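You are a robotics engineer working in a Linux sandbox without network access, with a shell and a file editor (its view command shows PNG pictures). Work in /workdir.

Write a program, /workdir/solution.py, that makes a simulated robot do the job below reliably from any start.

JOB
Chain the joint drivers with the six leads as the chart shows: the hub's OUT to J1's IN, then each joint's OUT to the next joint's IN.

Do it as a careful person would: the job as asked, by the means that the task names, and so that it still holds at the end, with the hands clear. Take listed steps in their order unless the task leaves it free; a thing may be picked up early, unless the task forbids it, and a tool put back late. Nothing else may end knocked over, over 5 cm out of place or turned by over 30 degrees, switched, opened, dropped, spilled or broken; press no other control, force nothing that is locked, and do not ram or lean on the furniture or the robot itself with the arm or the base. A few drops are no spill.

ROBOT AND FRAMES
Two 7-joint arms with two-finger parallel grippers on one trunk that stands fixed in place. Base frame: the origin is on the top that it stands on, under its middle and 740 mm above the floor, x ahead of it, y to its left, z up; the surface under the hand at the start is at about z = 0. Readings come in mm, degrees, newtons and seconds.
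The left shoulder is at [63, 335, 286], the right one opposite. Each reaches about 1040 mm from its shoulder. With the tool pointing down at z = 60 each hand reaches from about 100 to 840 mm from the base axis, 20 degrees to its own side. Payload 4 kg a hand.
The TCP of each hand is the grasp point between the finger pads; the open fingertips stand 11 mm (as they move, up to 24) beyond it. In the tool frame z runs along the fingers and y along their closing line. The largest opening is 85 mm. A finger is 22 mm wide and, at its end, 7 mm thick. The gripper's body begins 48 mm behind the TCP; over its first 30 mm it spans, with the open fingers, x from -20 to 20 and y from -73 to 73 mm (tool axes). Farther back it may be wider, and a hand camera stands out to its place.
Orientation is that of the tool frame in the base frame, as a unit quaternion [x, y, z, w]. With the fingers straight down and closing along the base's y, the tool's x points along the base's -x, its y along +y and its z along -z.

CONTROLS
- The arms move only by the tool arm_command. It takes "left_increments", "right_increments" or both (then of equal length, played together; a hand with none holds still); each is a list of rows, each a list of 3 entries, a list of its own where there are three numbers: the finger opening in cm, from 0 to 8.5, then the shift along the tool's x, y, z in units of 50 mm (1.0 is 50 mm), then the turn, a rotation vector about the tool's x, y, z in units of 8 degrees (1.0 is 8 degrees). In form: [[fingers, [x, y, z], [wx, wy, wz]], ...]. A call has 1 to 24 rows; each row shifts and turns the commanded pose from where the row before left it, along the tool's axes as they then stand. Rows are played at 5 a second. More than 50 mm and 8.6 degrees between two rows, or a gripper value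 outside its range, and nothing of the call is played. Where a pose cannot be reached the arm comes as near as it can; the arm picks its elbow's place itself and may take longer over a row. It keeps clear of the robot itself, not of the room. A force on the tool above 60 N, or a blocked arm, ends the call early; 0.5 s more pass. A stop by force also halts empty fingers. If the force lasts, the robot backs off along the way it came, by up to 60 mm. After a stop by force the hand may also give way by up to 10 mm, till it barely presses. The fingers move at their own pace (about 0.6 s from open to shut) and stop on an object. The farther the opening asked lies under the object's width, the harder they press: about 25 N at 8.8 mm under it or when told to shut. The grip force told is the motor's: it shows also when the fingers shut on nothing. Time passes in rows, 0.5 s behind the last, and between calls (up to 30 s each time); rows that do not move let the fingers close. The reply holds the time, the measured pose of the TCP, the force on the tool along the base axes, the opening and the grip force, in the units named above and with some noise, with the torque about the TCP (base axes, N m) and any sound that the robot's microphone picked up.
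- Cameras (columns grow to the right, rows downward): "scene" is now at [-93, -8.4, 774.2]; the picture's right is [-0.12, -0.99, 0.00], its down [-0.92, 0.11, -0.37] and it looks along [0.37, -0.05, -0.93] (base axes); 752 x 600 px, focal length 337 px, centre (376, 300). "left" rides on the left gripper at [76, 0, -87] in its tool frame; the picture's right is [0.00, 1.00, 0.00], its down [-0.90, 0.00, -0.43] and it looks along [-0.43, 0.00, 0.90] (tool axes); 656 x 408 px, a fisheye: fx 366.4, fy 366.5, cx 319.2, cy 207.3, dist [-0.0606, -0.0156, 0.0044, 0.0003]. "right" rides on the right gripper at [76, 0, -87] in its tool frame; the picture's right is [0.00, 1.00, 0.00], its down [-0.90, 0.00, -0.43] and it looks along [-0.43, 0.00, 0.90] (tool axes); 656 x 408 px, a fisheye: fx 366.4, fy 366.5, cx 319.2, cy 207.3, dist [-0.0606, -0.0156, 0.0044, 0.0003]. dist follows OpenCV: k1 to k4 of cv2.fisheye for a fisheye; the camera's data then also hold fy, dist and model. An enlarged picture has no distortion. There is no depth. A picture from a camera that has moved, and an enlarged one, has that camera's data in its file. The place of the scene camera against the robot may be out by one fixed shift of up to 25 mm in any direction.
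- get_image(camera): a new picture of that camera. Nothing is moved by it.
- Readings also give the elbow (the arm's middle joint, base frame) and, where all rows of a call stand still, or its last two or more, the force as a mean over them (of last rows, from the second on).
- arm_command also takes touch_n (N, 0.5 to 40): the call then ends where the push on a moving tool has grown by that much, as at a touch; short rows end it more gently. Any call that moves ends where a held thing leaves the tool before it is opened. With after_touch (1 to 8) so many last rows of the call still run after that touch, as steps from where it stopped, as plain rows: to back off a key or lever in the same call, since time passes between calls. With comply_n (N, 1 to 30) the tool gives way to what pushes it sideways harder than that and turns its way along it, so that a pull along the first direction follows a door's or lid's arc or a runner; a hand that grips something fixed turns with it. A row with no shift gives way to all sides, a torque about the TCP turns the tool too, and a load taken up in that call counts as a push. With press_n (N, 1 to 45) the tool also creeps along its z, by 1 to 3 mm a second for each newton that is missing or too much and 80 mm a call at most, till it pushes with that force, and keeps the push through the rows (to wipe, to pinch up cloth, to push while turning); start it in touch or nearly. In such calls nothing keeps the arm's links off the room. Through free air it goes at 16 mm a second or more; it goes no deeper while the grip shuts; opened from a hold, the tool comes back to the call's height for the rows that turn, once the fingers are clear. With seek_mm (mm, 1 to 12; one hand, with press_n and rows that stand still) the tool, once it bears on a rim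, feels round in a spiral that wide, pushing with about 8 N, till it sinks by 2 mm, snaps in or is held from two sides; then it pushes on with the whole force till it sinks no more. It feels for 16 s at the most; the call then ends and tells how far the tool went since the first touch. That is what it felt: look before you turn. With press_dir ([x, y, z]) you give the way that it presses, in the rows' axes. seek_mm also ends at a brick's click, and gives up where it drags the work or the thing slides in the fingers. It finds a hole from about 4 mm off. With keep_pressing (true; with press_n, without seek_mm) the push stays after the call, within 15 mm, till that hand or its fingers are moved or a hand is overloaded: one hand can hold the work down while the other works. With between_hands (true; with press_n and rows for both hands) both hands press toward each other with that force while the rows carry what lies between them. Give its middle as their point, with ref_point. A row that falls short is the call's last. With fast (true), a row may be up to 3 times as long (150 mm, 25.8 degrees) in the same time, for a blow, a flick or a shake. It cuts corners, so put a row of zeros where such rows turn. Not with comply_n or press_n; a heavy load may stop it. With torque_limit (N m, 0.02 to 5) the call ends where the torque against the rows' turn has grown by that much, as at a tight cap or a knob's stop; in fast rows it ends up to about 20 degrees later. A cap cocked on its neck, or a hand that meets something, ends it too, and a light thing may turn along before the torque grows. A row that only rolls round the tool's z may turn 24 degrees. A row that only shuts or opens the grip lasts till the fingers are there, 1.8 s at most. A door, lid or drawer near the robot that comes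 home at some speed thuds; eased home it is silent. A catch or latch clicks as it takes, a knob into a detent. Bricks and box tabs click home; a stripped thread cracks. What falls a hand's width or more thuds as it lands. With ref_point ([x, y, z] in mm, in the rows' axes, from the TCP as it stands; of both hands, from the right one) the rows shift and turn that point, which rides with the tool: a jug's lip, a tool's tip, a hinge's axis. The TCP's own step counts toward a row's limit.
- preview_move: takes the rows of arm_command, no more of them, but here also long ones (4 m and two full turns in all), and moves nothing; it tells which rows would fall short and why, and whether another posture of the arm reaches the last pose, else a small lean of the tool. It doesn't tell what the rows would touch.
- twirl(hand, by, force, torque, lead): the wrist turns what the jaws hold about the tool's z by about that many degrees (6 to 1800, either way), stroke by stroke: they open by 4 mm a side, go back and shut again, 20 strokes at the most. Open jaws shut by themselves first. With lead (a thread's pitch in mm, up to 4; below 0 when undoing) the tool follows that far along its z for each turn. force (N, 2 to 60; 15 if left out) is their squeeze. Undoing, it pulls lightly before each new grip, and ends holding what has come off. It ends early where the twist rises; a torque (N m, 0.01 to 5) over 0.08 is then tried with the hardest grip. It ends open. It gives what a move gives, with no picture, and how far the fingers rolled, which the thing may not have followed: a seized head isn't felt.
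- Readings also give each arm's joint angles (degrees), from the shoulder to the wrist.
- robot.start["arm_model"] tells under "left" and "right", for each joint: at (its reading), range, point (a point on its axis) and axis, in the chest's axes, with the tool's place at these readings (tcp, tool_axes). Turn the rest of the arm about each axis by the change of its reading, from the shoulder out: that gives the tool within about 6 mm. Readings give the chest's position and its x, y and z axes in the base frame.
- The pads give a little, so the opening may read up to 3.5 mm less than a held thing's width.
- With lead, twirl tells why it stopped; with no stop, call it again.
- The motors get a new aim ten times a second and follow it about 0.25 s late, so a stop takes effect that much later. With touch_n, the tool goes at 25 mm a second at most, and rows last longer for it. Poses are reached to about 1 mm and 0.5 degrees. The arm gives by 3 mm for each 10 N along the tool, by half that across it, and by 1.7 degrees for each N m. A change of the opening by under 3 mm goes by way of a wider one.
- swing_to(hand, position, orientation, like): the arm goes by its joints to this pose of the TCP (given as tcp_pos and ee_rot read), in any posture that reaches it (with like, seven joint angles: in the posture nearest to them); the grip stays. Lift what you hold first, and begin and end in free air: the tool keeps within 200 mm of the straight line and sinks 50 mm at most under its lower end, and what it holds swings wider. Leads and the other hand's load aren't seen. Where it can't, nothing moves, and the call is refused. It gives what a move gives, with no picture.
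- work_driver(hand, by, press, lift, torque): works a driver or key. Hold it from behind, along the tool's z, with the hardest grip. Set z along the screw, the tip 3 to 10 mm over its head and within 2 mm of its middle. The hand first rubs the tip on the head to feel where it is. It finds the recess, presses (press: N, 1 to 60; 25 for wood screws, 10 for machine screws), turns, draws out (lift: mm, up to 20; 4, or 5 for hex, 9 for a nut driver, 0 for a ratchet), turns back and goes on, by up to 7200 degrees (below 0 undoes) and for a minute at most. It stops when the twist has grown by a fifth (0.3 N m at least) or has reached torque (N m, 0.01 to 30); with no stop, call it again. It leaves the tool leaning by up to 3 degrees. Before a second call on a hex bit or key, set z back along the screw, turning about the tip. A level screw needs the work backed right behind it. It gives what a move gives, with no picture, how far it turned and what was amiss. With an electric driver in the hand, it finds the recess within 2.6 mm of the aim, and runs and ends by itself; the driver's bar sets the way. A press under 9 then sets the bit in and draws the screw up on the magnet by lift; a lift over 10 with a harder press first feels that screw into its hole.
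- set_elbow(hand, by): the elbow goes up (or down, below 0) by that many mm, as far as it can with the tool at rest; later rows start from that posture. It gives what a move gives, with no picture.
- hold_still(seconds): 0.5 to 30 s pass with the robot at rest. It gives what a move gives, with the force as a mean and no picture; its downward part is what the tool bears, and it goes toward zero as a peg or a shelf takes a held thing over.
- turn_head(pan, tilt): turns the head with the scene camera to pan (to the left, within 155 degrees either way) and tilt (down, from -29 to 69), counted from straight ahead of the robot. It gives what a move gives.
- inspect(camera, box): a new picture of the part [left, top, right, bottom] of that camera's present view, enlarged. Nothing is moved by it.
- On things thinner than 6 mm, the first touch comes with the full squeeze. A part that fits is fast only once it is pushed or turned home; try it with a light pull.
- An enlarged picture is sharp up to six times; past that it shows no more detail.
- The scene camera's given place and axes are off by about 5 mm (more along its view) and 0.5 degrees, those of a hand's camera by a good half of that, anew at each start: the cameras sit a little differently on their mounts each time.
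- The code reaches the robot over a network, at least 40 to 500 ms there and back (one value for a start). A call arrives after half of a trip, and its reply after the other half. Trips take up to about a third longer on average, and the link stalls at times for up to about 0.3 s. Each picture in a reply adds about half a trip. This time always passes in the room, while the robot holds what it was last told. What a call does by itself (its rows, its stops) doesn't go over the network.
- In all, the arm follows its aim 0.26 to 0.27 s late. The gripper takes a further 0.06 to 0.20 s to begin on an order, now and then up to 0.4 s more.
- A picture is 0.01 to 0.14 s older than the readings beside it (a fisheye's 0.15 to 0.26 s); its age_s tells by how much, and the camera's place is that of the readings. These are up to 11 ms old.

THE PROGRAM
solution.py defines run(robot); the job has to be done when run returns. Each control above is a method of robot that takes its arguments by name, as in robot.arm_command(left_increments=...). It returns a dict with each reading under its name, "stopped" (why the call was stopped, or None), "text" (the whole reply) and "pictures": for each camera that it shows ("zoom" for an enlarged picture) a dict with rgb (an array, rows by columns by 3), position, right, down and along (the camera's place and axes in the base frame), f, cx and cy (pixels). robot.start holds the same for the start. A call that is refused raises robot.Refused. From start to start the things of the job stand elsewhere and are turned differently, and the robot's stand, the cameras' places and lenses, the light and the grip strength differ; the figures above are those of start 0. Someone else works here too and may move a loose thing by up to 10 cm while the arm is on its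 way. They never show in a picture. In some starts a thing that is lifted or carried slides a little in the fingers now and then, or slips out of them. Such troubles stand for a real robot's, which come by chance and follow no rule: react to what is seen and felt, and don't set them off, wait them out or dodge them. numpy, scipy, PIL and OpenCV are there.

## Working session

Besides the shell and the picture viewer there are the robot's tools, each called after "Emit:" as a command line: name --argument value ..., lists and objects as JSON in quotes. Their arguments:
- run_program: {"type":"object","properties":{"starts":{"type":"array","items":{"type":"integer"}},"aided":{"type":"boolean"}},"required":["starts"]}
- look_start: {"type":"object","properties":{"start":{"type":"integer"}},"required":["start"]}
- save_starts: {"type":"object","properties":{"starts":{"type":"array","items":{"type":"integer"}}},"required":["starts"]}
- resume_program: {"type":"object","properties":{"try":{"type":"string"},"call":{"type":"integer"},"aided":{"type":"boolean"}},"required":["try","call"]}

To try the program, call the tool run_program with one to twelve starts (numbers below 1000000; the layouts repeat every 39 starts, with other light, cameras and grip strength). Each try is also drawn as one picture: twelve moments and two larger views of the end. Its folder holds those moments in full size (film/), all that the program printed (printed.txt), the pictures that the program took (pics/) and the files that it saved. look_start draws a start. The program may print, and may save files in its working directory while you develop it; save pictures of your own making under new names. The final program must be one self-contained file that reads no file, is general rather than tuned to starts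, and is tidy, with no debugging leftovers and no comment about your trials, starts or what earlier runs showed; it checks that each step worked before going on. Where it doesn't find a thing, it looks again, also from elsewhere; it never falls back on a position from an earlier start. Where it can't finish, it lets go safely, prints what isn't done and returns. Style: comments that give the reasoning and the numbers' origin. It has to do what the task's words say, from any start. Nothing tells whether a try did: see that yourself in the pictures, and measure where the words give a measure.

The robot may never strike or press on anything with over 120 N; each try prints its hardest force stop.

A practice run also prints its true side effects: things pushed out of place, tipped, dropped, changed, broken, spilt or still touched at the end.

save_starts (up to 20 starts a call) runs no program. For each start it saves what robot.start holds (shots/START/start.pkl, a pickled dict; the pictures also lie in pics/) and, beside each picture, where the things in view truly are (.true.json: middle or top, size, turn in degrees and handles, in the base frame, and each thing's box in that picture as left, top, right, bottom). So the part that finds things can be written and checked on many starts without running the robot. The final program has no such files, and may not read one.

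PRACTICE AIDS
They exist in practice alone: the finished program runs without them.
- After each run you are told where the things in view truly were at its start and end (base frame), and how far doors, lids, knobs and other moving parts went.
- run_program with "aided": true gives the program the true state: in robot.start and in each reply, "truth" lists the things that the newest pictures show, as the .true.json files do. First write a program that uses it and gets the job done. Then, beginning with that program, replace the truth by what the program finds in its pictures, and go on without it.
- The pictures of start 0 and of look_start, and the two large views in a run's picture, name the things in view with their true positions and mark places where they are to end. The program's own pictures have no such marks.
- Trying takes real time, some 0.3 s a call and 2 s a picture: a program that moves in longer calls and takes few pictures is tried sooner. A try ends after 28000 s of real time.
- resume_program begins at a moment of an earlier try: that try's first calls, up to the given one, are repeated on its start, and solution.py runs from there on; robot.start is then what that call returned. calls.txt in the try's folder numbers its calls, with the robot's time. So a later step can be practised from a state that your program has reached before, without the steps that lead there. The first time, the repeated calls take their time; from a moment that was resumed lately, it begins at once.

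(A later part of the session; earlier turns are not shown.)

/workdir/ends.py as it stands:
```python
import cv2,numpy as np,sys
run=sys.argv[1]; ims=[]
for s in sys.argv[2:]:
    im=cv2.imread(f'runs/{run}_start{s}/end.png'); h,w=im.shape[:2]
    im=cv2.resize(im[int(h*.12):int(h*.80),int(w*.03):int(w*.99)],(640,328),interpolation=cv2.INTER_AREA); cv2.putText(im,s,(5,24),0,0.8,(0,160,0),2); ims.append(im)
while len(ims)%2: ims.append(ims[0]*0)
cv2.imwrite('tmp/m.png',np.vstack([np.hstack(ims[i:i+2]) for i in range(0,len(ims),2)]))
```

Emit:
run_program --starts '[0,3,9,10,12,16,18,25,27,31,34,36]'

```text
start 0: the program ran to its end; ended at 289 s after 160 calls; force stops 0; side effects: none; picture: runs/016_start0/film.png
truly, at the start (base frame, mm): red lead middle [40.0, 149.0, 6.0]; red plug middle [115.0, 219.0, 7.0], turned -66.0 degrees; red plug middle [147.0, 184.0, 7.0], turned -61.0 degrees; white lead middle [47.0, 111.0, 3.0]; white plug middle [157.0, 106.0, 7.0], turned -106.0 degrees; white plug middle [138.0, 59.0, 7.0], turned -99.0 degrees; blue lead middle [95.0, -31.0, 3.0]; blue plug middle [199.0, -1.0, 7.0], turned -88.0 degrees; blue plug middle [201.0, -53.0, 7.0], turned -88.0 degrees; yellow lead middle [74.0, -109.0, 3.0]; yellow plug middle [181.0, -95.0, 7.0], turned -97.0 degrees; yellow plug middle [175.0, -147.0, 7.0], turned -97.0 degrees; green lead middle [122.0, -219.0, 3.0]; green plug middle [228.0, -199.0, 7.0], turned -94.0 degrees; green plug middle [225.0, -251.0, 7.0], turned -94.0 degrees; purple lead middle [123.0, -362.0, 3.0]
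truly, at the end (base frame, mm): red lead middle [29.0, 188.0, 3.0]; red plug middle [124.0, 224.0, 7.0], turned -83.0 degrees; red plug middle [140.0, 187.0, 7.0], turned -83.0 degrees; white lead middle [160.0, 121.0, 21.0]; white plug middle [257.0, 198.0, 40.0], turned -90.0 degrees; white plug middle [257.0, 44.0, 40.0], turned -90.0 degrees; blue lead middle [153.0, 27.0, 12.0]; blue plug middle [248.0, 6.0, 7.0], turned -116.0 degrees; blue plug middle [257.0, 8.0, 40.0], turned -90.0 degrees; yellow lead middle [74.0, -109.0, 3.0]; yellow plug middle [181.0, -95.0, 7.0], turned -97.0 degrees; yellow plug middle [175.0, -147.0, 7.0], turned -97.0 degrees; green lead middle [122.0, -219.0, 3.0]; green plug middle [228.0, -199.0, 7.0], turned -94.0 degrees; green plug middle [225.0, -251.0, 7.0], turned -94.0 degrees; purple lead middle [123.0, -362.0, 3.0]
Stopped: no hand gets at the blue plug
Not plugged: J2 IN, J2 OUT, J3 IN, J3 OUT, J4 IN, J4 OUT, J5 IN, J5 OUT, J6 IN
seated 3 pops 0 t 288 insert:3 plug_in:3 miss 0

start 3: the program ran to its end; ended at 967 s after 481 calls; force stops 0; side effects: none; picture: runs/016_start3/film.png
truly, at the start (base frame, mm): red lead middle [98.0, 182.0, 3.0]; red plug middle [202.0, 214.0, 7.0], turned -87.0 degrees; red plug middle [205.0, 162.0, 7.0], turned -87.0 degrees; white lead middle [28.0, 38.0, 3.0]; white plug middle [109.0, 110.0, 7.0], turned -62.0 degrees; white plug middle [133.0, 64.0, 7.0], turned -62.0 degrees; blue lead middle [117.0, 33.0, 8.0]; blue plug middle [224.0, 26.0, 7.0], turned -108.0 degrees; blue plug middle [208.0, -23.0, 7.0], turned -108.0 degrees; yellow lead middle [57.0, -111.0, 3.0]; yellow plug middle [158.0, -71.0, 7.0], turned -83.0 degrees; yellow plug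 middle [165.0, -123.0, 7.0], turned -83.0 degrees; green lead middle [53.0, -230.0, 4.0]; green plug middle [159.0, -194.0, 7.0], turned -81.0 degrees; green plug middle [157.0, -243.0, 7.0], turned -82.0 degrees; purple lead middle [107.0, -267.0, 3.0]
truly, at the end (base frame, mm): red lead middle [157.0, -270.0, 21.0]; red plug middle [257.0, -214.0, 40.0], turned -90.0 degrees; red plug middle [257.0, -336.0, 40.0], turned -90.0 degrees; white lead middle [159.0, 123.0, 23.0]; white plug middle [257.0, 198.0, 40.0], turned -90.0 degrees; white plug middle [257.0, 44.0, 40.0], turned -90.0 degrees; blue lead middle [157.0, 71.0, 23.0]; blue plug middle [257.0, 130.0, 40.0], turned -90.0 degrees; blue plug middle [257.0, 8.0, 40.0], turned -90.0 degrees; yellow lead middle [170.0, -17.0, 25.0]; yellow plug middle [257.0, 94.0, 40.0], turned -90.0 degrees; yellow plug middle [257.0, -128.0, 40.0], turned -90.0 degrees; green lead middle [157.0, -103.0, 21.0]; green plug middle [257.0, -42.0, 40.0], turned -90.0 degrees; green plug middle [257.0, -164.0, 40.0], turned -90.0 degrees; purple lead middle [170.0, -189.0, 24.0]
The chain is complete.
seated 12 pops 0 t 966 insert:12 plug_in:17 slide_out:1 fetch:1 put_down:1 miss 2

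start 9: the program ran to its end; ended at 451 s after 278 calls; force stops 0; side effects: none; picture: runs/016_start9/film.png
truly, at the start (base frame, mm): red lead middle [-85.0, 176.0, 3.0]; red plug middle [22.0, 195.0, 7.0], turned -93.0 degrees; red plug middle [19.0, 143.0, 7.0], turned -94.0 degrees; white lead middle [31.0, 133.0, 3.0]; white plug middle [135.0, 165.0, 7.0], turned -87.0 degrees; white plug middle [138.0, 113.0, 7.0], turned -87.0 degrees; blue lead middle [47.0, 28.0, 4.0]; blue plug middle [146.0, 74.0, 7.0], turned -79.0 degrees; blue plug middle [156.0, 23.0, 7.0], turned -82.0 degrees; yellow lead middle [30.0, -38.0, 4.0]; yellow plug middle [135.0, -14.0, 7.0], turned -93.0 degrees; yellow plug middle [135.0, -66.0, 7.0], turned -90.0 degrees; green lead middle [42.0, -149.0, 3.0]; green plug middle [151.0, -145.0, 7.0], turned -102.0 degrees; green plug middle [139.0, -196.0, 7.0], turned -102.0 degrees; purple lead middle [59.0, -317.0, 3.0]
truly, at the end (base frame, mm): red lead middle [-48.0, 156.0, 3.0]; red plug middle [23.0, 196.0, 7.0], turned -94.0 degrees; red plug middle [72.0, 182.0, 7.0], turned -72.0 degrees; white lead middle [110.0, 171.0, 21.0]; white plug middle [207.0, 248.0, 40.0], turned -90.0 degrees; white plug middle [207.0, 94.0, 40.0], turned -90.0 degrees; blue lead middle [97.0, 119.0, 13.0]; blue plug middle [207.0, 180.0, 40.0], turned -90.0 degrees; blue plug middle [186.0, 32.0, 7.0], turned -109.0 degrees; yellow lead middle [59.0, 34.0, 3.0]; yellow plug middle [162.0, 25.0, 7.0], turned -127.0 degrees; yellow plug middle [133.0, -63.0, 7.0], turned -124.0 degrees; green lead middle [42.0, -149.0, 3.0]; green plug middle [151.0, -145.0, 7.0], turned -102.0 degrees; green plug middle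 [139.0, -196.0, 7.0], turned -102.0 degrees; purple lead middle [59.0, -317.0, 3.0]
Stopped: the blue lead won't go in
Not plugged: J1 OUT, J2 OUT, J3 IN, J3 OUT, J4 IN, J4 OUT, J5 IN, J5 OUT, J6 IN
seated 3 pops 0 t 450 insert:3 push_home:1 plug_in:14 slide_out:1 miss 10

start 10: the program ran to its end; ended at 1118 s after 667 calls; force stops 0; side effects: none; picture: runs/016_start10/film.png
truly, at the start (base frame, mm): red lead middle [15.0, 230.0, 3.0]; red plug middle [120.0, 254.0, 7.0], turned -91.0 degrees; red plug middle [120.0, 202.0, 7.0], turned -91.0 degrees; white lead middle [-16.0, 51.0, 3.0]; white plug middle [69.0, 118.0, 7.0], turned -66.0 degrees; white plug middle [90.0, 71.0, 7.0], turned -66.0 degrees; blue lead middle [71.0, 50.0, 8.0]; blue plug middle [175.0, 66.0, 7.0], turned -93.0 degrees; blue plug middle [173.0, 14.0, 7.0], turned -93.0 degrees; yellow lead middle [70.0, -60.0, 3.0]; yellow plug middle [176.0, -83.0, 7.0], turned -116.0 degrees; yellow plug middle [153.0, -130.0, 7.0], turned -116.0 degrees; green lead middle [-15.0, -187.0, 3.0]; green plug middle [93.0, -182.0, 7.0], turned -102.0 degrees; green plug middle [83.0, -233.0, 7.0], turned -102.0 degrees; purple lead middle [52.0, -342.0, 3.0]
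truly, at the end (base frame, mm): red lead middle [108.0, -277.0, 19.0]; red plug middle [207.0, -214.0, 40.0], turned -90.0 degrees; red plug middle [207.0, -336.0, 41.0], turned -90.0 degrees; white lead middle [109.0, 121.0, 23.0]; white plug middle [207.0, 198.0, 40.0], turned -90.0 degrees; white plug middle [207.0, 44.0, 40.0], turned -91.0 degrees; blue lead middle [107.0, 75.0, 23.0]; blue plug middle [207.0, 130.0, 40.0], turned -90.0 degrees; blue plug middle [207.0, 8.0, 40.0], turned -90.0 degrees; yellow lead middle [120.0, -17.0, 23.0]; yellow plug middle [207.0, 94.0, 40.0], turned -90.0 degrees; yellow plug middle [207.0, -128.0, 40.0], turned -90.0 degrees; green lead middle [107.0, -101.0, 19.0]; green plug middle [207.0, -42.0, 40.0], turned -90.0 degrees; green plug middle [207.0, -164.0, 40.0], turned -90.0 degrees; purple lead middle [120.0, -189.0, 23.0]
Stopped: dev time limit
The chain is complete.
seated 12 pops 0 t 1117 insert:12 plug_in:22 slide_out:6 put_down:4 fetch:1 miss 1

start 12: the program ran to its end; ended at 1121 s after 1022 calls; force stops 0; side effects: none; picture: runs/016_start12/film.png
truly, at the start (base frame, mm): red lead middle [95.0, 269.0, 3.0]; red plug middle [193.0, 316.0, 7.0], turned -78.0 degrees; red plug middle [203.0, 266.0, 7.0], turned -78.0 degrees; white lead middle [89.0, 101.0, 3.0]; white plug middle [173.0, 170.0, 7.0], turned -63.0 degrees; white plug middle [194.0, 123.0, 7.0], turned -68.0 degrees; blue lead middle [50.0, 17.0, 3.0]; blue plug middle [150.0, 43.0, 7.0], turned -91.0 degrees; blue plug middle [160.0, 3.0, 7.0], turned -85.0 degrees; yellow lead middle [45.0, -50.0, 3.0]; yellow plug middle [153.0, -38.0, 7.0], turned -98.0 degrees; yellow plug middle [146.0, -89.0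, 7.0], turned -98.0 degrees; green lead middle [48.0, -167.0, 3.0]; green plug middle [154.0, -144.0, 7.0], turned -92.0 degrees; green plug middle [152.0, -196.0, 7.0], turned -92.0 degrees; purple lead middle [86.0, -254.0, 3.0]
truly, at the end (base frame, mm): red lead middle [124.0, -163.0, 12.0]; red plug middle [257.0, -164.0, 40.0], turned -90.0 degrees; red plug middle [161.0, -258.0, 7.0], turned -122.0 degrees; white lead middle [160.0, 172.0, 21.0]; white plug middle [257.0, 248.0, 40.0], turned -90.0 degrees; white plug middle [256.0, 94.0, 40.0], turned -91.0 degrees; blue lead middle [157.0, 125.0, 21.0]; blue plug middle [257.0, 180.0, 40.0], turned -90.0 degrees; blue plug middle [257.0, 58.0, 40.0], turned -90.0 degrees; yellow lead middle [170.0, 33.0, 24.0]; yellow plug middle [257.0, 144.0, 40.0], turned -90.0 degrees; yellow plug middle [257.0, -78.0, 40.0], turned -90.0 degrees; green lead middle [157.0, -53.0, 20.0]; green plug middle [257.0, 8.0, 40.0], turned -90.0 degrees; green plug middle [257.0, -114.0, 40.0], turned -90.0 degrees; purple lead middle [170.0, -138.0, 24.0]
Stopped: dev time limit
Not plugged: J5 OUT
seated 11 pops 0 t 1120 insert:11 plug_in:22 slide_out:5 fetch:1 put_down:4 miss 1

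start 16: the program ran to its end; ended at 901 s after 500 calls; force stops 0; side effects: none; picture: runs/016_start16/film.png
truly, at the start (base frame, mm): red lead middle [79.0, 163.0, 3.0]; red plug middle [171.0, 220.0, 7.0], turned -72.0 degrees; red plug middle [187.0, 170.0, 7.0], turned -72.0 degrees; white lead middle [13.0, 90.0, 3.0]; white plug middle [119.0, 112.0, 7.0], turned -92.0 degrees; white plug middle [117.0, 60.0, 7.0], turned -92.0 degrees; blue lead middle [70.0, 24.0, 3.0]; blue plug middle [181.0, 13.0, 7.0], turned -119.0 degrees; blue plug middle [156.0, -32.0, 7.0], turned -119.0 degrees; yellow lead middle [66.0, -123.0, 3.0]; yellow plug middle [170.0, -94.0, 7.0], turned -89.0 degrees; yellow plug middle [171.0, -146.0, 7.0], turned -89.0 degrees; green lead middle [24.0, -192.0, 4.0]; green plug middle [132.0, -186.0, 7.0], turned -103.0 degrees; green plug middle [122.0, -238.0, 7.0], turned -99.0 degrees; purple lead middle [103.0, -219.0, 3.0]
truly, at the end (base frame, mm): red lead middle [158.0, -268.0, 20.0]; red plug middle [257.0, -214.0, 40.0], turned -90.0 degrees; red plug middle [257.0, -336.0, 40.0], turned -90.0 degrees; white lead middle [158.0, 123.0, 22.0]; white plug middle [257.0, 198.0, 40.0], turned -89.0 degrees; white plug middle [256.0, 45.0, 39.0], turned -93.0 degrees; blue lead middle [158.0, 59.0, 20.0]; blue plug middle [257.0, 130.0, 40.0], turned -90.0 degrees; blue plug middle [257.0, 8.0, 40.0], turned -90.0 degrees; yellow lead middle [170.0, -17.0, 25.0]; yellow plug middle [257.0, 94.0, 40.0], turned -90.0 degrees; yellow plug middle [257.0, -128.0, 40.0], turned -90.0 degrees; green lead middle [157.0, -103.0, 21.0]; green plug middle [257.0, -42.0, 40.0], turned -90.0 degrees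; green plug middle [257.0, -164.0, 40.0], turned -90.0 degrees; purple lead middle [170.0, -188.0, 24.0]
The chain is complete.
seated 12 pops 0 t 900 insert:12 plug_in:17 put_down:1 slide_out:3 fetch:1 miss 1

start 18: the program ran to its end; ended at 660 s after 433 calls; force stops 0; side effects: none; picture: runs/016_start18/film.png
truly, at the start (base frame, mm): red lead middle [78.0, 271.0, 3.0]; red plug middle [186.0, 259.0, 7.0], turned -110.0 degrees; red plug middle [168.0, 210.0, 7.0], turned -110.0 degrees; white lead middle [26.0, 127.0, 3.0]; white plug middle [134.0, 122.0, 7.0], turned -107.0 degrees; white plug middle [119.0, 72.0, 7.0], turned -107.0 degrees; blue lead middle [117.0, -20.0, 3.0]; blue plug middle [223.0, 4.0, 7.0], turned -91.0 degrees; blue plug middle [221.0, -48.0, 7.0], turned -94.0 degrees; yellow lead middle [36.0, -80.0, 3.0]; yellow plug middle [138.0, -108.0, 7.0], turned -115.0 degrees; yellow plug middle [129.0, -126.0, 7.0], turned -111.0 degrees; green lead middle [107.0, -144.0, 4.0]; green plug middle [214.0, -146.0, 7.0], turned -105.0 degrees; green plug middle [200.0, -196.0, 7.0], turned -105.0 degrees; purple lead middle [105.0, -225.0, 3.0]
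truly, at the end (base frame, mm): red lead middle [78.0, 271.0, 3.0]; red plug middle [186.0, 259.0, 7.0], turned -110.0 degrees; red plug middle [168.0, 210.0, 7.0], turned -110.0 degrees; white lead middle [160.0, 121.0, 21.0]; white plug middle [257.0, 198.0, 40.0], turned -90.0 degrees; white plug middle [257.0, 44.0, 40.0], turned -90.0 degrees; blue lead middle [149.0, 5.0, 12.0]; blue plug middle [247.0, 2.0, 7.0], turned -100.0 degrees; blue plug middle [254.0, 6.0, 39.0], turned -84.0 degrees; yellow lead middle [36.0, -80.0, 3.0]; yellow plug middle [138.0, -108.0, 7.0], turned -115.0 degrees; yellow plug middle [129.0, -126.0, 7.0], turned -111.0 degrees; green lead middle [107.0, -144.0, 4.0]; green plug middle [214.0, -146.0, 7.0], turned -105.0 degrees; green plug middle [200.0, -196.0, 7.0], turned -105.0 degrees; purple lead middle [105.0, -225.0, 3.0]
Stopped: the blue lead won't go in
Not plugged: J2 IN, J2 OUT, J3 IN, J3 OUT, J4 IN, J4 OUT, J5 IN, J5 OUT, J6 IN
seated 3 pops 0 t 659 insert:3 plug_in:14 push_home:1 slide_out:9 miss 2

start 25: the program ran to its end; ended at 350 s after 241 calls; force stops 0; side effects: none; picture: runs/016_start25/film.png
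truly, at the start (base frame, mm): red lead middle [56.0, 256.0, 3.0]; red plug middle [160.0, 228.0, 7.0], turned -119.0 degrees; red plug middle [135.0, 182.0, 7.0], turned -119.0 degrees; white lead middle [113.0, 121.0, 3.0]; white plug middle [222.0, 125.0, 7.0], turned -102.0 degrees; white plug middle [211.0, 74.0, 7.0], turned -102.0 degrees; blue lead middle [85.0, -28.0, 3.0]; blue plug middle [189.0, 2.0, 7.0], turned -88.0 degrees; blue plug middle [191.0, -50.0, 7.0], turned -88.0 degrees; yellow lead middle [117.0, -107.0, 3.0]; yellow plug middle [222.0, -82.0, 7.0], turned -90.0 degrees; yellow plug middle [222.0, -134.0, 7.0], turned -90.0 degrees; green lead middle [113.0, -229.0, 3.0]; green plug middle [212.0, -186.0, 7.0], turned -81.0 degrees; green plug middle [220.0, -238.0, 7.0], turned -81.0 degrees; purple lead middle [78.0, -365.0, 3.0]
truly, at the end (base frame, mm): red lead middle [56.0, 256.0, 3.0]; red plug middle [160.0, 228.0, 7.0], turned -119.0 degrees; red plug middle [135.0, 182.0, 7.0], turned -119.0 degrees; white lead middle [160.0, 121.0, 21.0]; white plug middle [257.0, 198.0, 40.0], turned -90.0 degrees; white plug middle [257.0, 44.0, 40.0], turned -90.0 degrees; blue lead middle [151.0, 25.0, 12.0]; blue plug middle [248.0, 17.0, 7.0], turned -112.0 degrees; blue plug middle [257.0, 8.0, 40.0], turned -90.0 degrees; yellow lead middle [117.0, -107.0, 3.0]; yellow plug middle [222.0, -82.0, 7.0], turned -90.0 degrees; yellow plug middle [222.0, -134.0, 7.0], turned -90.0 degrees; green lead middle [113.0, -229.0, 3.0]; green plug middle [212.0, -186.0, 7.0], turned -81.0 degrees; green plug middle [220.0, -238.0, 7.0], turned -81.0 degrees; purple lead middle [78.0, -365.0, 3.0]
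Stopped: no loose blue plug can be found
Not plugged: J2 IN, J2 OUT, J3 IN, J3 OUT, J4 IN, J4 OUT, J5 IN, J5 OUT, J6 IN
seated 3 pops 0 t 349 insert:3 plug_in:3 miss 0

start 27: the program ran to its end; ended at 1126 s after 837 calls; force stops 0; side effects: none; picture: runs/016_start27/film.png
truly, at the start (base frame, mm): red lead middle [19.0, 95.0, 5.0]; red plug middle [98.0, 172.0, 7.0], turned -62.0 degrees; red plug middle [129.0, 113.0, 7.0], turned -66.0 degrees; white lead middle [23.0, 56.0, 5.0]; white plug middle [135.0, 48.0, 7.0], turned -107.0 degrees; white plug middle [111.0, 0.0, 7.0], turned -106.0 degrees; blue lead middle [121.0, 56.0, 3.0]; blue plug middle [224.0, 23.0, 7.0], turned -121.0 degrees; blue plug middle [197.0, -21.0, 7.0], turned -121.0 degrees; yellow lead middle [119.0, -154.0, 3.0]; yellow plug middle [217.0, -107.0, 7.0], turned -79.0 degrees; yellow plug middle [228.0, -158.0, 7.0], turned -79.0 degrees; green lead middle [104.0, -255.0, 3.0]; green plug middle [202.0, -210.0, 7.0], turned -80.0 degrees; green plug middle [212.0, -261.0, 7.0], turned -80.0 degrees; purple lead middle [121.0, -416.0, 3.0]
truly, at the end (base frame, mm): red lead middle [131.0, -381.0, 8.0]; red plug middle [130.0, -293.0, 9.0], turned -65.0 degrees; red plug middle [213.0, -298.0, 13.0], turned -27.0 degrees; white lead middle [159.0, 72.0, 22.0]; white plug middle [257.0, 148.0, 40.0], turned -90.0 degrees; white plug middle [257.0, -6.0, 40.0], turned -90.0 degrees; blue lead middle [157.0, 19.0, 21.0]; blue plug middle [257.0, 80.0, 40.0], turned -90.0 degrees; blue plug middle [257.0, -42.0, 40.0], turned -90.0 degrees; yellow lead middle [170.0, -67.0, 25.0]; yellow plug middle [257.0, 44.0, 40.0], turned -90.0 degrees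; yellow plug middle [257.0, -178.0, 40.0], turned -90.0 degrees; green lead middle [156.0, -149.0, 21.0]; green plug middle [257.0, -92.0, 40.0], turned -90.0 degrees; green plug middle [256.0, -213.0, 40.0], turned -93.0 degrees; purple lead middle [172.0, -235.0, 20.0]
Stopped: dev time limit
Not plugged: J5 OUT, J6 IN
seated 10 pops 0 t 1125 insert:10 plug_in:21 slide_out:4 put_down:7 fetch:1 miss 0

start 31: the program ran to its end; ended at 1114 s after 749 calls; force stops 0; side effects: none; picture: runs/016_start31/film.png
truly, at the start (base frame, mm): red lead middle [92.0, 151.0, 4.0]; red plug middle [184.0, 204.0, 7.0], turned -75.0 degrees; red plug middle [197.0, 174.0, 7.0], turned -64.0 degrees; white lead middle [100.0, 121.0, 5.0]; white plug middle [209.0, 104.0, 7.0], turned -112.0 degrees; white plug middle [186.0, 61.0, 7.0], turned -110.0 degrees; blue lead middle [97.0, -28.0, 3.0]; blue plug middle [198.0, 12.0, 7.0], turned -82.0 degrees; blue plug middle [205.0, -40.0, 7.0], turned -83.0 degrees; yellow lead middle [94.0, -61.0, 6.0]; yellow plug middle [209.0, -98.0, 7.0], turned -116.0 degrees; yellow plug middle [140.0, -157.0, 7.0], turned -134.0 degrees; green lead middle [33.0, -251.0, 6.0]; green plug middle [123.0, -203.0, 8.0], turned 127.0 degrees; green plug middle [132.0, -232.0, 7.0], turned 92.0 degrees; purple lead middle [107.0, -211.0, 3.0]
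truly, at the end (base frame, mm): red lead middle [129.0, 183.0, 5.0]; red plug middle [212.0, 237.0, 7.0], turned -74.0 degrees; red plug middle [231.0, 226.0, 7.0], turned -59.0 degrees; white lead middle [159.0, 124.0, 20.0]; white plug middle [257.0, 198.0, 40.0], turned -90.0 degrees; white plug middle [255.0, 45.0, 40.0], turned -94.0 degrees; blue lead middle [156.0, 69.0, 21.0]; blue plug middle [257.0, 130.0, 40.0], turned -90.0 degrees; blue plug middle [257.0, 8.0, 40.0], turned -90.0 degrees; yellow lead middle [169.0, -17.0, 25.0]; yellow plug middle [257.0, 94.0, 40.0], turned -90.0 degrees; yellow plug middle [257.0, -128.0, 40.0], turned -90.0 degrees; green lead middle [157.0, -103.0, 24.0]; green plug middle [256.0, -164.0, 40.0], turned 91.0 degrees; green plug middle [257.0, -42.0, 40.0], turned 89.0 degrees; purple lead middle [169.0, -189.0, 28.0]
Stopped: dev time limit
Not plugged: J5 OUT, J6 IN
seated 10 pops 0 t 1113 insert:11 plug_in:30 slide_out:9 put_down:2 miss 9

start 34: the program ran to its end; ended at 1043 s after 600 calls; force stops 0; side effects: none; picture: runs/016_start34/film.png
truly, at the start (base frame, mm): red lead middle [58.0, 219.0, 3.0]; red plug middle [167.0, 209.0, 7.0], turned -109.0 degrees; red plug middle [150.0, 160.0, 7.0], turned -109.0 degrees; white lead middle [6.0, 77.0, 3.0]; white plug middle [113.0, 98.0, 7.0], turned -96.0 degrees; white plug middle [109.0, 44.0, 7.0], turned -93.0 degrees; blue lead middle [112.0, 56.0, 3.0]; blue plug middle [221.0, 46.0, 7.0], turned -109.0 degrees; blue plug middle [203.0, -3.0, 7.0], turned -109.0 degrees; yellow lead middle [79.0, -93.0, 3.0]; yellow plug middle [186.0, -72.0, 7.0], turned -93.0 degrees; yellow plug middle [183.0, -124.0, 7.0],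 turned -93.0 degrees; green lead middle [37.0, -203.0, 3.0]; green plug middle [151.0, -179.0, 7.0], turned -86.0 degrees; green plug middle [132.0, -227.0, 7.0], turned -85.0 degrees; purple lead middle [77.0, -299.0, 3.0]
truly, at the end (base frame, mm): red lead middle [158.0, -267.0, 22.0]; red plug middle [257.0, -214.0, 40.0], turned -90.0 degrees; red plug middle [257.0, -336.0, 40.0], turned -90.0 degrees; white lead middle [174.0, 125.0, 34.0]; white plug middle [256.0, 197.0, 40.0], turned -87.0 degrees; white plug middle [256.0, 44.0, 40.0], turned -91.0 degrees; blue lead middle [156.0, 69.0, 20.0]; blue plug middle [257.0, 130.0, 40.0], turned -90.0 degrees; blue plug middle [257.0, 8.0, 40.0], turned -90.0 degrees; yellow lead middle [170.0, -17.0, 25.0]; yellow plug middle [257.0, 94.0, 40.0], turned -90.0 degrees; yellow plug middle [257.0, -128.0, 40.0], turned -90.0 degrees; green lead middle [157.0, -103.0, 21.0]; green plug middle [257.0, -42.0, 40.0], turned -90.0 degrees; green plug middle [257.0, -164.0, 40.0], turned -90.0 degrees; purple lead middle [171.0, -186.0, 26.0]
The chain is complete.
seated 12 pops 0 t 1041 insert:12 plug_in:17 put_down:3 slide_out:2 fetch:1 miss 1

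start 36: the program ran to its end; ended at 1121 s after 748 calls; force stops 0; side effects: none; picture: runs/016_start36/film.png
truly, at the start (base frame, mm): red lead middle [66.0, 176.0, 3.0]; red plug middle [170.0, 208.0, 7.0], turned -87.0 degrees; red plug middle [173.0, 156.0, 7.0], turned -87.0 degrees; white lead middle [8.0, -13.0, 4.0]; white plug middle [102.0, 43.0, 7.0], turned -74.0 degrees; white plug middle [116.0, -8.0, 7.0], turned -72.0 degrees; blue lead middle [90.0, -26.0, 3.0]; blue plug middle [184.0, 28.0, 7.0], turned -74.0 degrees; blue plug middle [198.0, -22.0, 7.0], turned -74.0 degrees; yellow lead middle [75.0, -128.0, 3.0]; yellow plug middle [179.0, -97.0, 7.0], turned -87.0 degrees; yellow plug middle [182.0, -149.0, 7.0], turned -88.0 degrees; green lead middle [13.0, -195.0, 3.0]; green plug middle [117.0, -163.0, 7.0], turned -86.0 degrees; green plug middle [120.0, -214.0, 7.0], turned -87.0 degrees; purple lead middle [74.0, -288.0, 3.0]
truly, at the end (base frame, mm): red lead middle [74.0, -301.0, 5.0]; red plug middle [144.0, -238.0, 9.0], turned -97.0 degrees; red plug middle [201.0, -333.0, 8.0], turned -88.0 degrees; white lead middle [159.0, 122.0, 22.0]; white plug middle [257.0, 198.0, 40.0], turned -90.0 degrees; white plug middle [257.0, 44.0, 40.0], turned -90.0 degrees; blue lead middle [157.0, 69.0, 21.0]; blue plug middle [257.0, 130.0, 40.0], turned -90.0 degrees; blue plug middle [257.0, 8.0, 40.0], turned -90.0 degrees; yellow lead middle [170.0, -16.0, 25.0]; yellow plug middle [257.0, 94.0, 40.0], turned -90.0 degrees; yellow plug middle [257.0, -128.0, 40.0], turned -90.0 degrees; green lead middle [157.0, -103.0, 21.0]; green plug middle [257.0, -42.0, 40.0], turned -90.0 degrees; green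 plug middle [257.0, -164.0, 40.0], turned -90.0 degrees; purple lead middle [169.0, -188.0, 27.0]
Stopped: dev time limit
Not plugged: J5 OUT, J6 IN
seated 10 pops 0 t 1120 put_down:6 plug_in:21 insert:10 slide_out:4 fetch:1 miss 0
```

```bash
cd /workdir; python3 sm.py 016_start0,016_start25,016_start9,016_start3,016_start16,016_start34; python3 ends.py 016 0 3 9 10 12 16 27 31 34 36
```

```text
== 016_start0
0 L29 #25 t53 r whi(166,102,h-16,0.89) HUBO c0.5 g17/0 dir in
1 L70 #50 t106 r whi(160,42,h-56,0.89) J1I c0.5 g17/0 dir in
2 L118 #82 t161 r blu(210,-53,h1,0.98) J1O c0.5 g17/0 dir in
3 L166 #112 t208 ~ ~ PRINT Stopped: no hand gets at the blue plug ~
== 016_start25
0 L33 #29 t48 r whi(220,72,h-11,0.87) J1I c0.5 g17/0 dir in
1 L79 #59 t95 r whi(235,125,h12,0.89) HUBO c0.5 g17/0 dir in
2 L126 #90 t136 r blu(201,-49,h2,0.98) J1O c0.5 g17/0 dir in
3 L172 #120 t173 ~ ~ ~ ~ ~ ~ ~ ~ ~ ~ PRINT Stopped: no loose blue plug can be found ~
== 016_start9
0 L23 #19 t27 r whi(147,113,h3,0.92) J1I c0.5 g17/0 dir in PUSH
1 L80 #57 t87 r whi(155,184,h12,0.92) HUBO c0.5 g17/0 dir in
2 L119 #79 t121 r blu(155,75,h11,0.88) J2I c2.5 g23/10 dir in
3 L159 #103 t154 r blu(176,8,h-20,0.87) J1O c15.0 g3/0R stg touch#115 MISS
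4 L184 #117 t176 r blu(176,8,h-22,0.88) J1O c15.9 g14/-10R dir touch#130 MISS
5 L211 #132 t204 r blu(176,8,h-22,0.86) J1O c19.8 g14/10 stg touch#144 MISS
6 L237 #146 t227 r blu(176,8,h-23,0.87) J1O c22.0 g3/0R stg touch#158 MISS
7 L263 #160 t249 r blu(177,7,h-23,0.87) J1O c27.2 g14/-10R dir touch#173 MISS
8 L290 #175 t279 r blu(177,7,h-24,0.86) J1O c29.0 g3/0R stg touch#188 MISS
9 L317 #190 t308 r blu(178,7,h-24,0.87) J1O c32.5 g14/10 stg touch#202 MISS
10 L343 #204 t331 r blu(178,6,h-24,0.86) J1O c35.0 g3/-10R stg touch#216 MISS
11 L369 #218 t354 r blu(179,6,h-25,0.86) J1O c38.3 g85/30 stg slide(191,22)
12 L400 #235 t381 r blu(194,27,h-20,0.85) J1O c14.3 g14/-10 dir touch#246 MISS
13 L425 #248 t397 ~ ~ l blu(200,27,h-20,0.83) J1O c14.5 g3/-20 stg touch#268 MISS PRINT Stopped: the blue lead won't go in ~
== 016_start3
0 L23 #19 t40 r whi(116,114,h27,0.87) HUBO c2.5 g23/10 dir in
1 L64 #44 t91 r whi(162,61,h-51,0.81) J1I c0.5 g17/0 dir in
2 L101 #65 t133 r blu(216,-27,h-18,0.92) J1O c0.5 g17/0 dir in
3 L140 #88 t173 r blu(232,22,h-15,0.90) J2I c23.5 g115/10R stg slide(217,90)
4 L172 #107 t209 r blu(199,126,h37,0.80) J2I c0.5 g17/0 dir in
5 L213 #131 t256 r yel(167,-70,h7,0.87) J2O c0.5 g17/0 dir in
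6 L252 #154 t299 r yel(178,-125,h-61,0.83) J3I c1.5 g23/0 dir in
7 L289 #175 t342 ~ ~ l gre(169,-192,h9,0.94) J4I c0.5 g17/0 dir in
8 L335 #205 t403 l gre(177,-253,h-61,0.92) J3O c0.5 g17/0 dir seek in
9 L379 #233 t457 l pur(220,-302,h-30,0.94) J4O c0.5 g17/0 dir in
10 L416 #254 t498 l pur(183,-277,h-58,0.90) J5I c0.5 g17/0 dir in
11 L455 #277 t540 ~ ~ r red(211,213,h3,0.84) J6I c8.6 g23/10 dir FETCH touch#310
12 L503 #312 t645 ~ ~ l red(196,-303,h-9,0.46) J5O c18.7 g45/10R stg MISS
13 L546 #343 t704 l red(194,-309,h-12,0.63) J5O c3.5 g17/0R dir touch#368 put
14 L590 #373 t763 l red(225,-347,h6,0.76) J5O c16.5 g23/0R dir touch#398 MISS
15 L629 #400 t809 l red(209,-353,h-10,0.61) J6I c8.1 g23/0R dir seek in
16 L675 #429 t874 l red(225,-385,h-37,0.91) J5O c1.5 g23/0 dir in ~ ~ ~
== 016_start16
0 L24 #20 t44 r whi(127,111,h0,0.83) HUBO c0.5 g17/0 dir in
1 L65 #45 t92 r whi(138,49,h-58,0.81) J1I c11.0 g14/30 stg put
2 L95 #62 t127 r whi(163,76,h-46,0.85) J1I c0.5 g17/0 dir in
3 L133 #83 t166 r blu(163,-37,h-29,0.90) J1O c2.5 g23/10 dir seek in
4 L175 #109 t210 NOTSEEN
5 L209 #135 t240 NOTSEEN r blu(254,48,h-6,0.70) J2I c49.2 g75/10 stg touch#173 slide(232,93)
6 L262 #175 t295 r blu(252,66,h3,0.80) J2I c19.9 g115/20 stg slide(218,77)
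7 L294 #193 t324 r blu(223,85,h12,0.80) J2I c5.7 g23/-10 dir in
8 L332 #214 t359 r yel(179,-95,h0,0.83) J2O c0.5 g17/0 dir in
9 L374 #240 t402 ~ ~ l yel(180,-137,h-65,0.83) J3I c0.5 g17/0 dir in
10 L420 #270 t462 l gre(142,-188,h-13,0.92) J4I c0.5 g17/0 dir in
11 L460 #294 t501 l gre(135,-241,h-69,0.91) J3O c0.5 g17/0 dir in
12 L499 #317 t541 l pur(217,-241,h-27,0.93) J4O c0.5 g17/0 dir seek in
13 L543 #345 t589 l pur(197,-290,h-52,0.90) J5I c0.5 g17/0 dir in
14 L580 #366 t625 ~ ~ r red(180,222,h18,0.84) J6I c2.5 g23/10 dir FETCH touch#401
15 L630 #403 t726 ~ ~ l red(196,-300,h-3,0.86) J6I c4.7 g23/0R dir slide(198,-320) seek in
16 L689 #443 t804 l red(211,-364,h-38,0.91) J5O c3.5 g17/0R dir in ~ ~ ~
== 016_start34
0 L25 #21 t49 r whi(122,96,h-6,0.72) HUBO c0.5 g17/0 dir in
1 L65 #45 t98 ~ ~ ~ ~ ~ ~ l whi(129,36,h-65,0.75) J1I c12.0 g14/40 stg put touch#78
2 L113 #80 t189 ~ ~ r whi(165,79,h-43,0.80) J1I c0.5 g17/0 dir in
3 L156 #106 t247 r blu(212,-6,h-18,0.91) J1O c0.5 g17/0 dir in
4 L194 #128 t285 NOTSEEN
5 L212 #138 t296 NOTSEEN r blu(233,44,h-4,0.82) J2I c41.5 g23/-10 dir slide(229,64) seek in
6 L261 #169 t348 r yel(193,-124,h-3,0.89) J3I c2.5 g23/10 dir in
7 L305 #197 t395 r yel(218,-48,h24,0.88) J2O c0.5 g17/0 dir in
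8 L342 #218 t434 ~ ~ l gre(160,-179,h3,0.93) J4I c0.5 g17/0 dir in
9 L384 #244 t490 l gre(162,-242,h-63,0.90) J3O c0.5 g17/0 dir in
10 L424 #268 t533 l pur(193,-303,h-9,0.89) J4O c3.5 g17/0R dir in
11 L463 #291 t584 l pur(173,-290,h-63,0.87) J5I c15.2 g45/-10 stg put
12 L576 #391 t660 l pur(158,-248,h-48,0.92) J5I c9.0 g14/-10 stg put
13 L649 #450 t717 l pur(172,-233,h-41,0.94) J5I c0.5 g17/0 dir in
14 L687 #471 t756 ~ ~ r red(176,206,h-18,0.86) J6I c2.5 g23/10 dir FETCH touch#504
15 L735 #506 t856 ~ ~ l red(192,-301,h-9,0.84) J6I c3.5 g17/0R dir slide(182,-283) seek in
16 L797 #549 t942 l red(194,-341,h-35,0.87) J5O c3.5 g17/0R dir in ~ ~ ~
```

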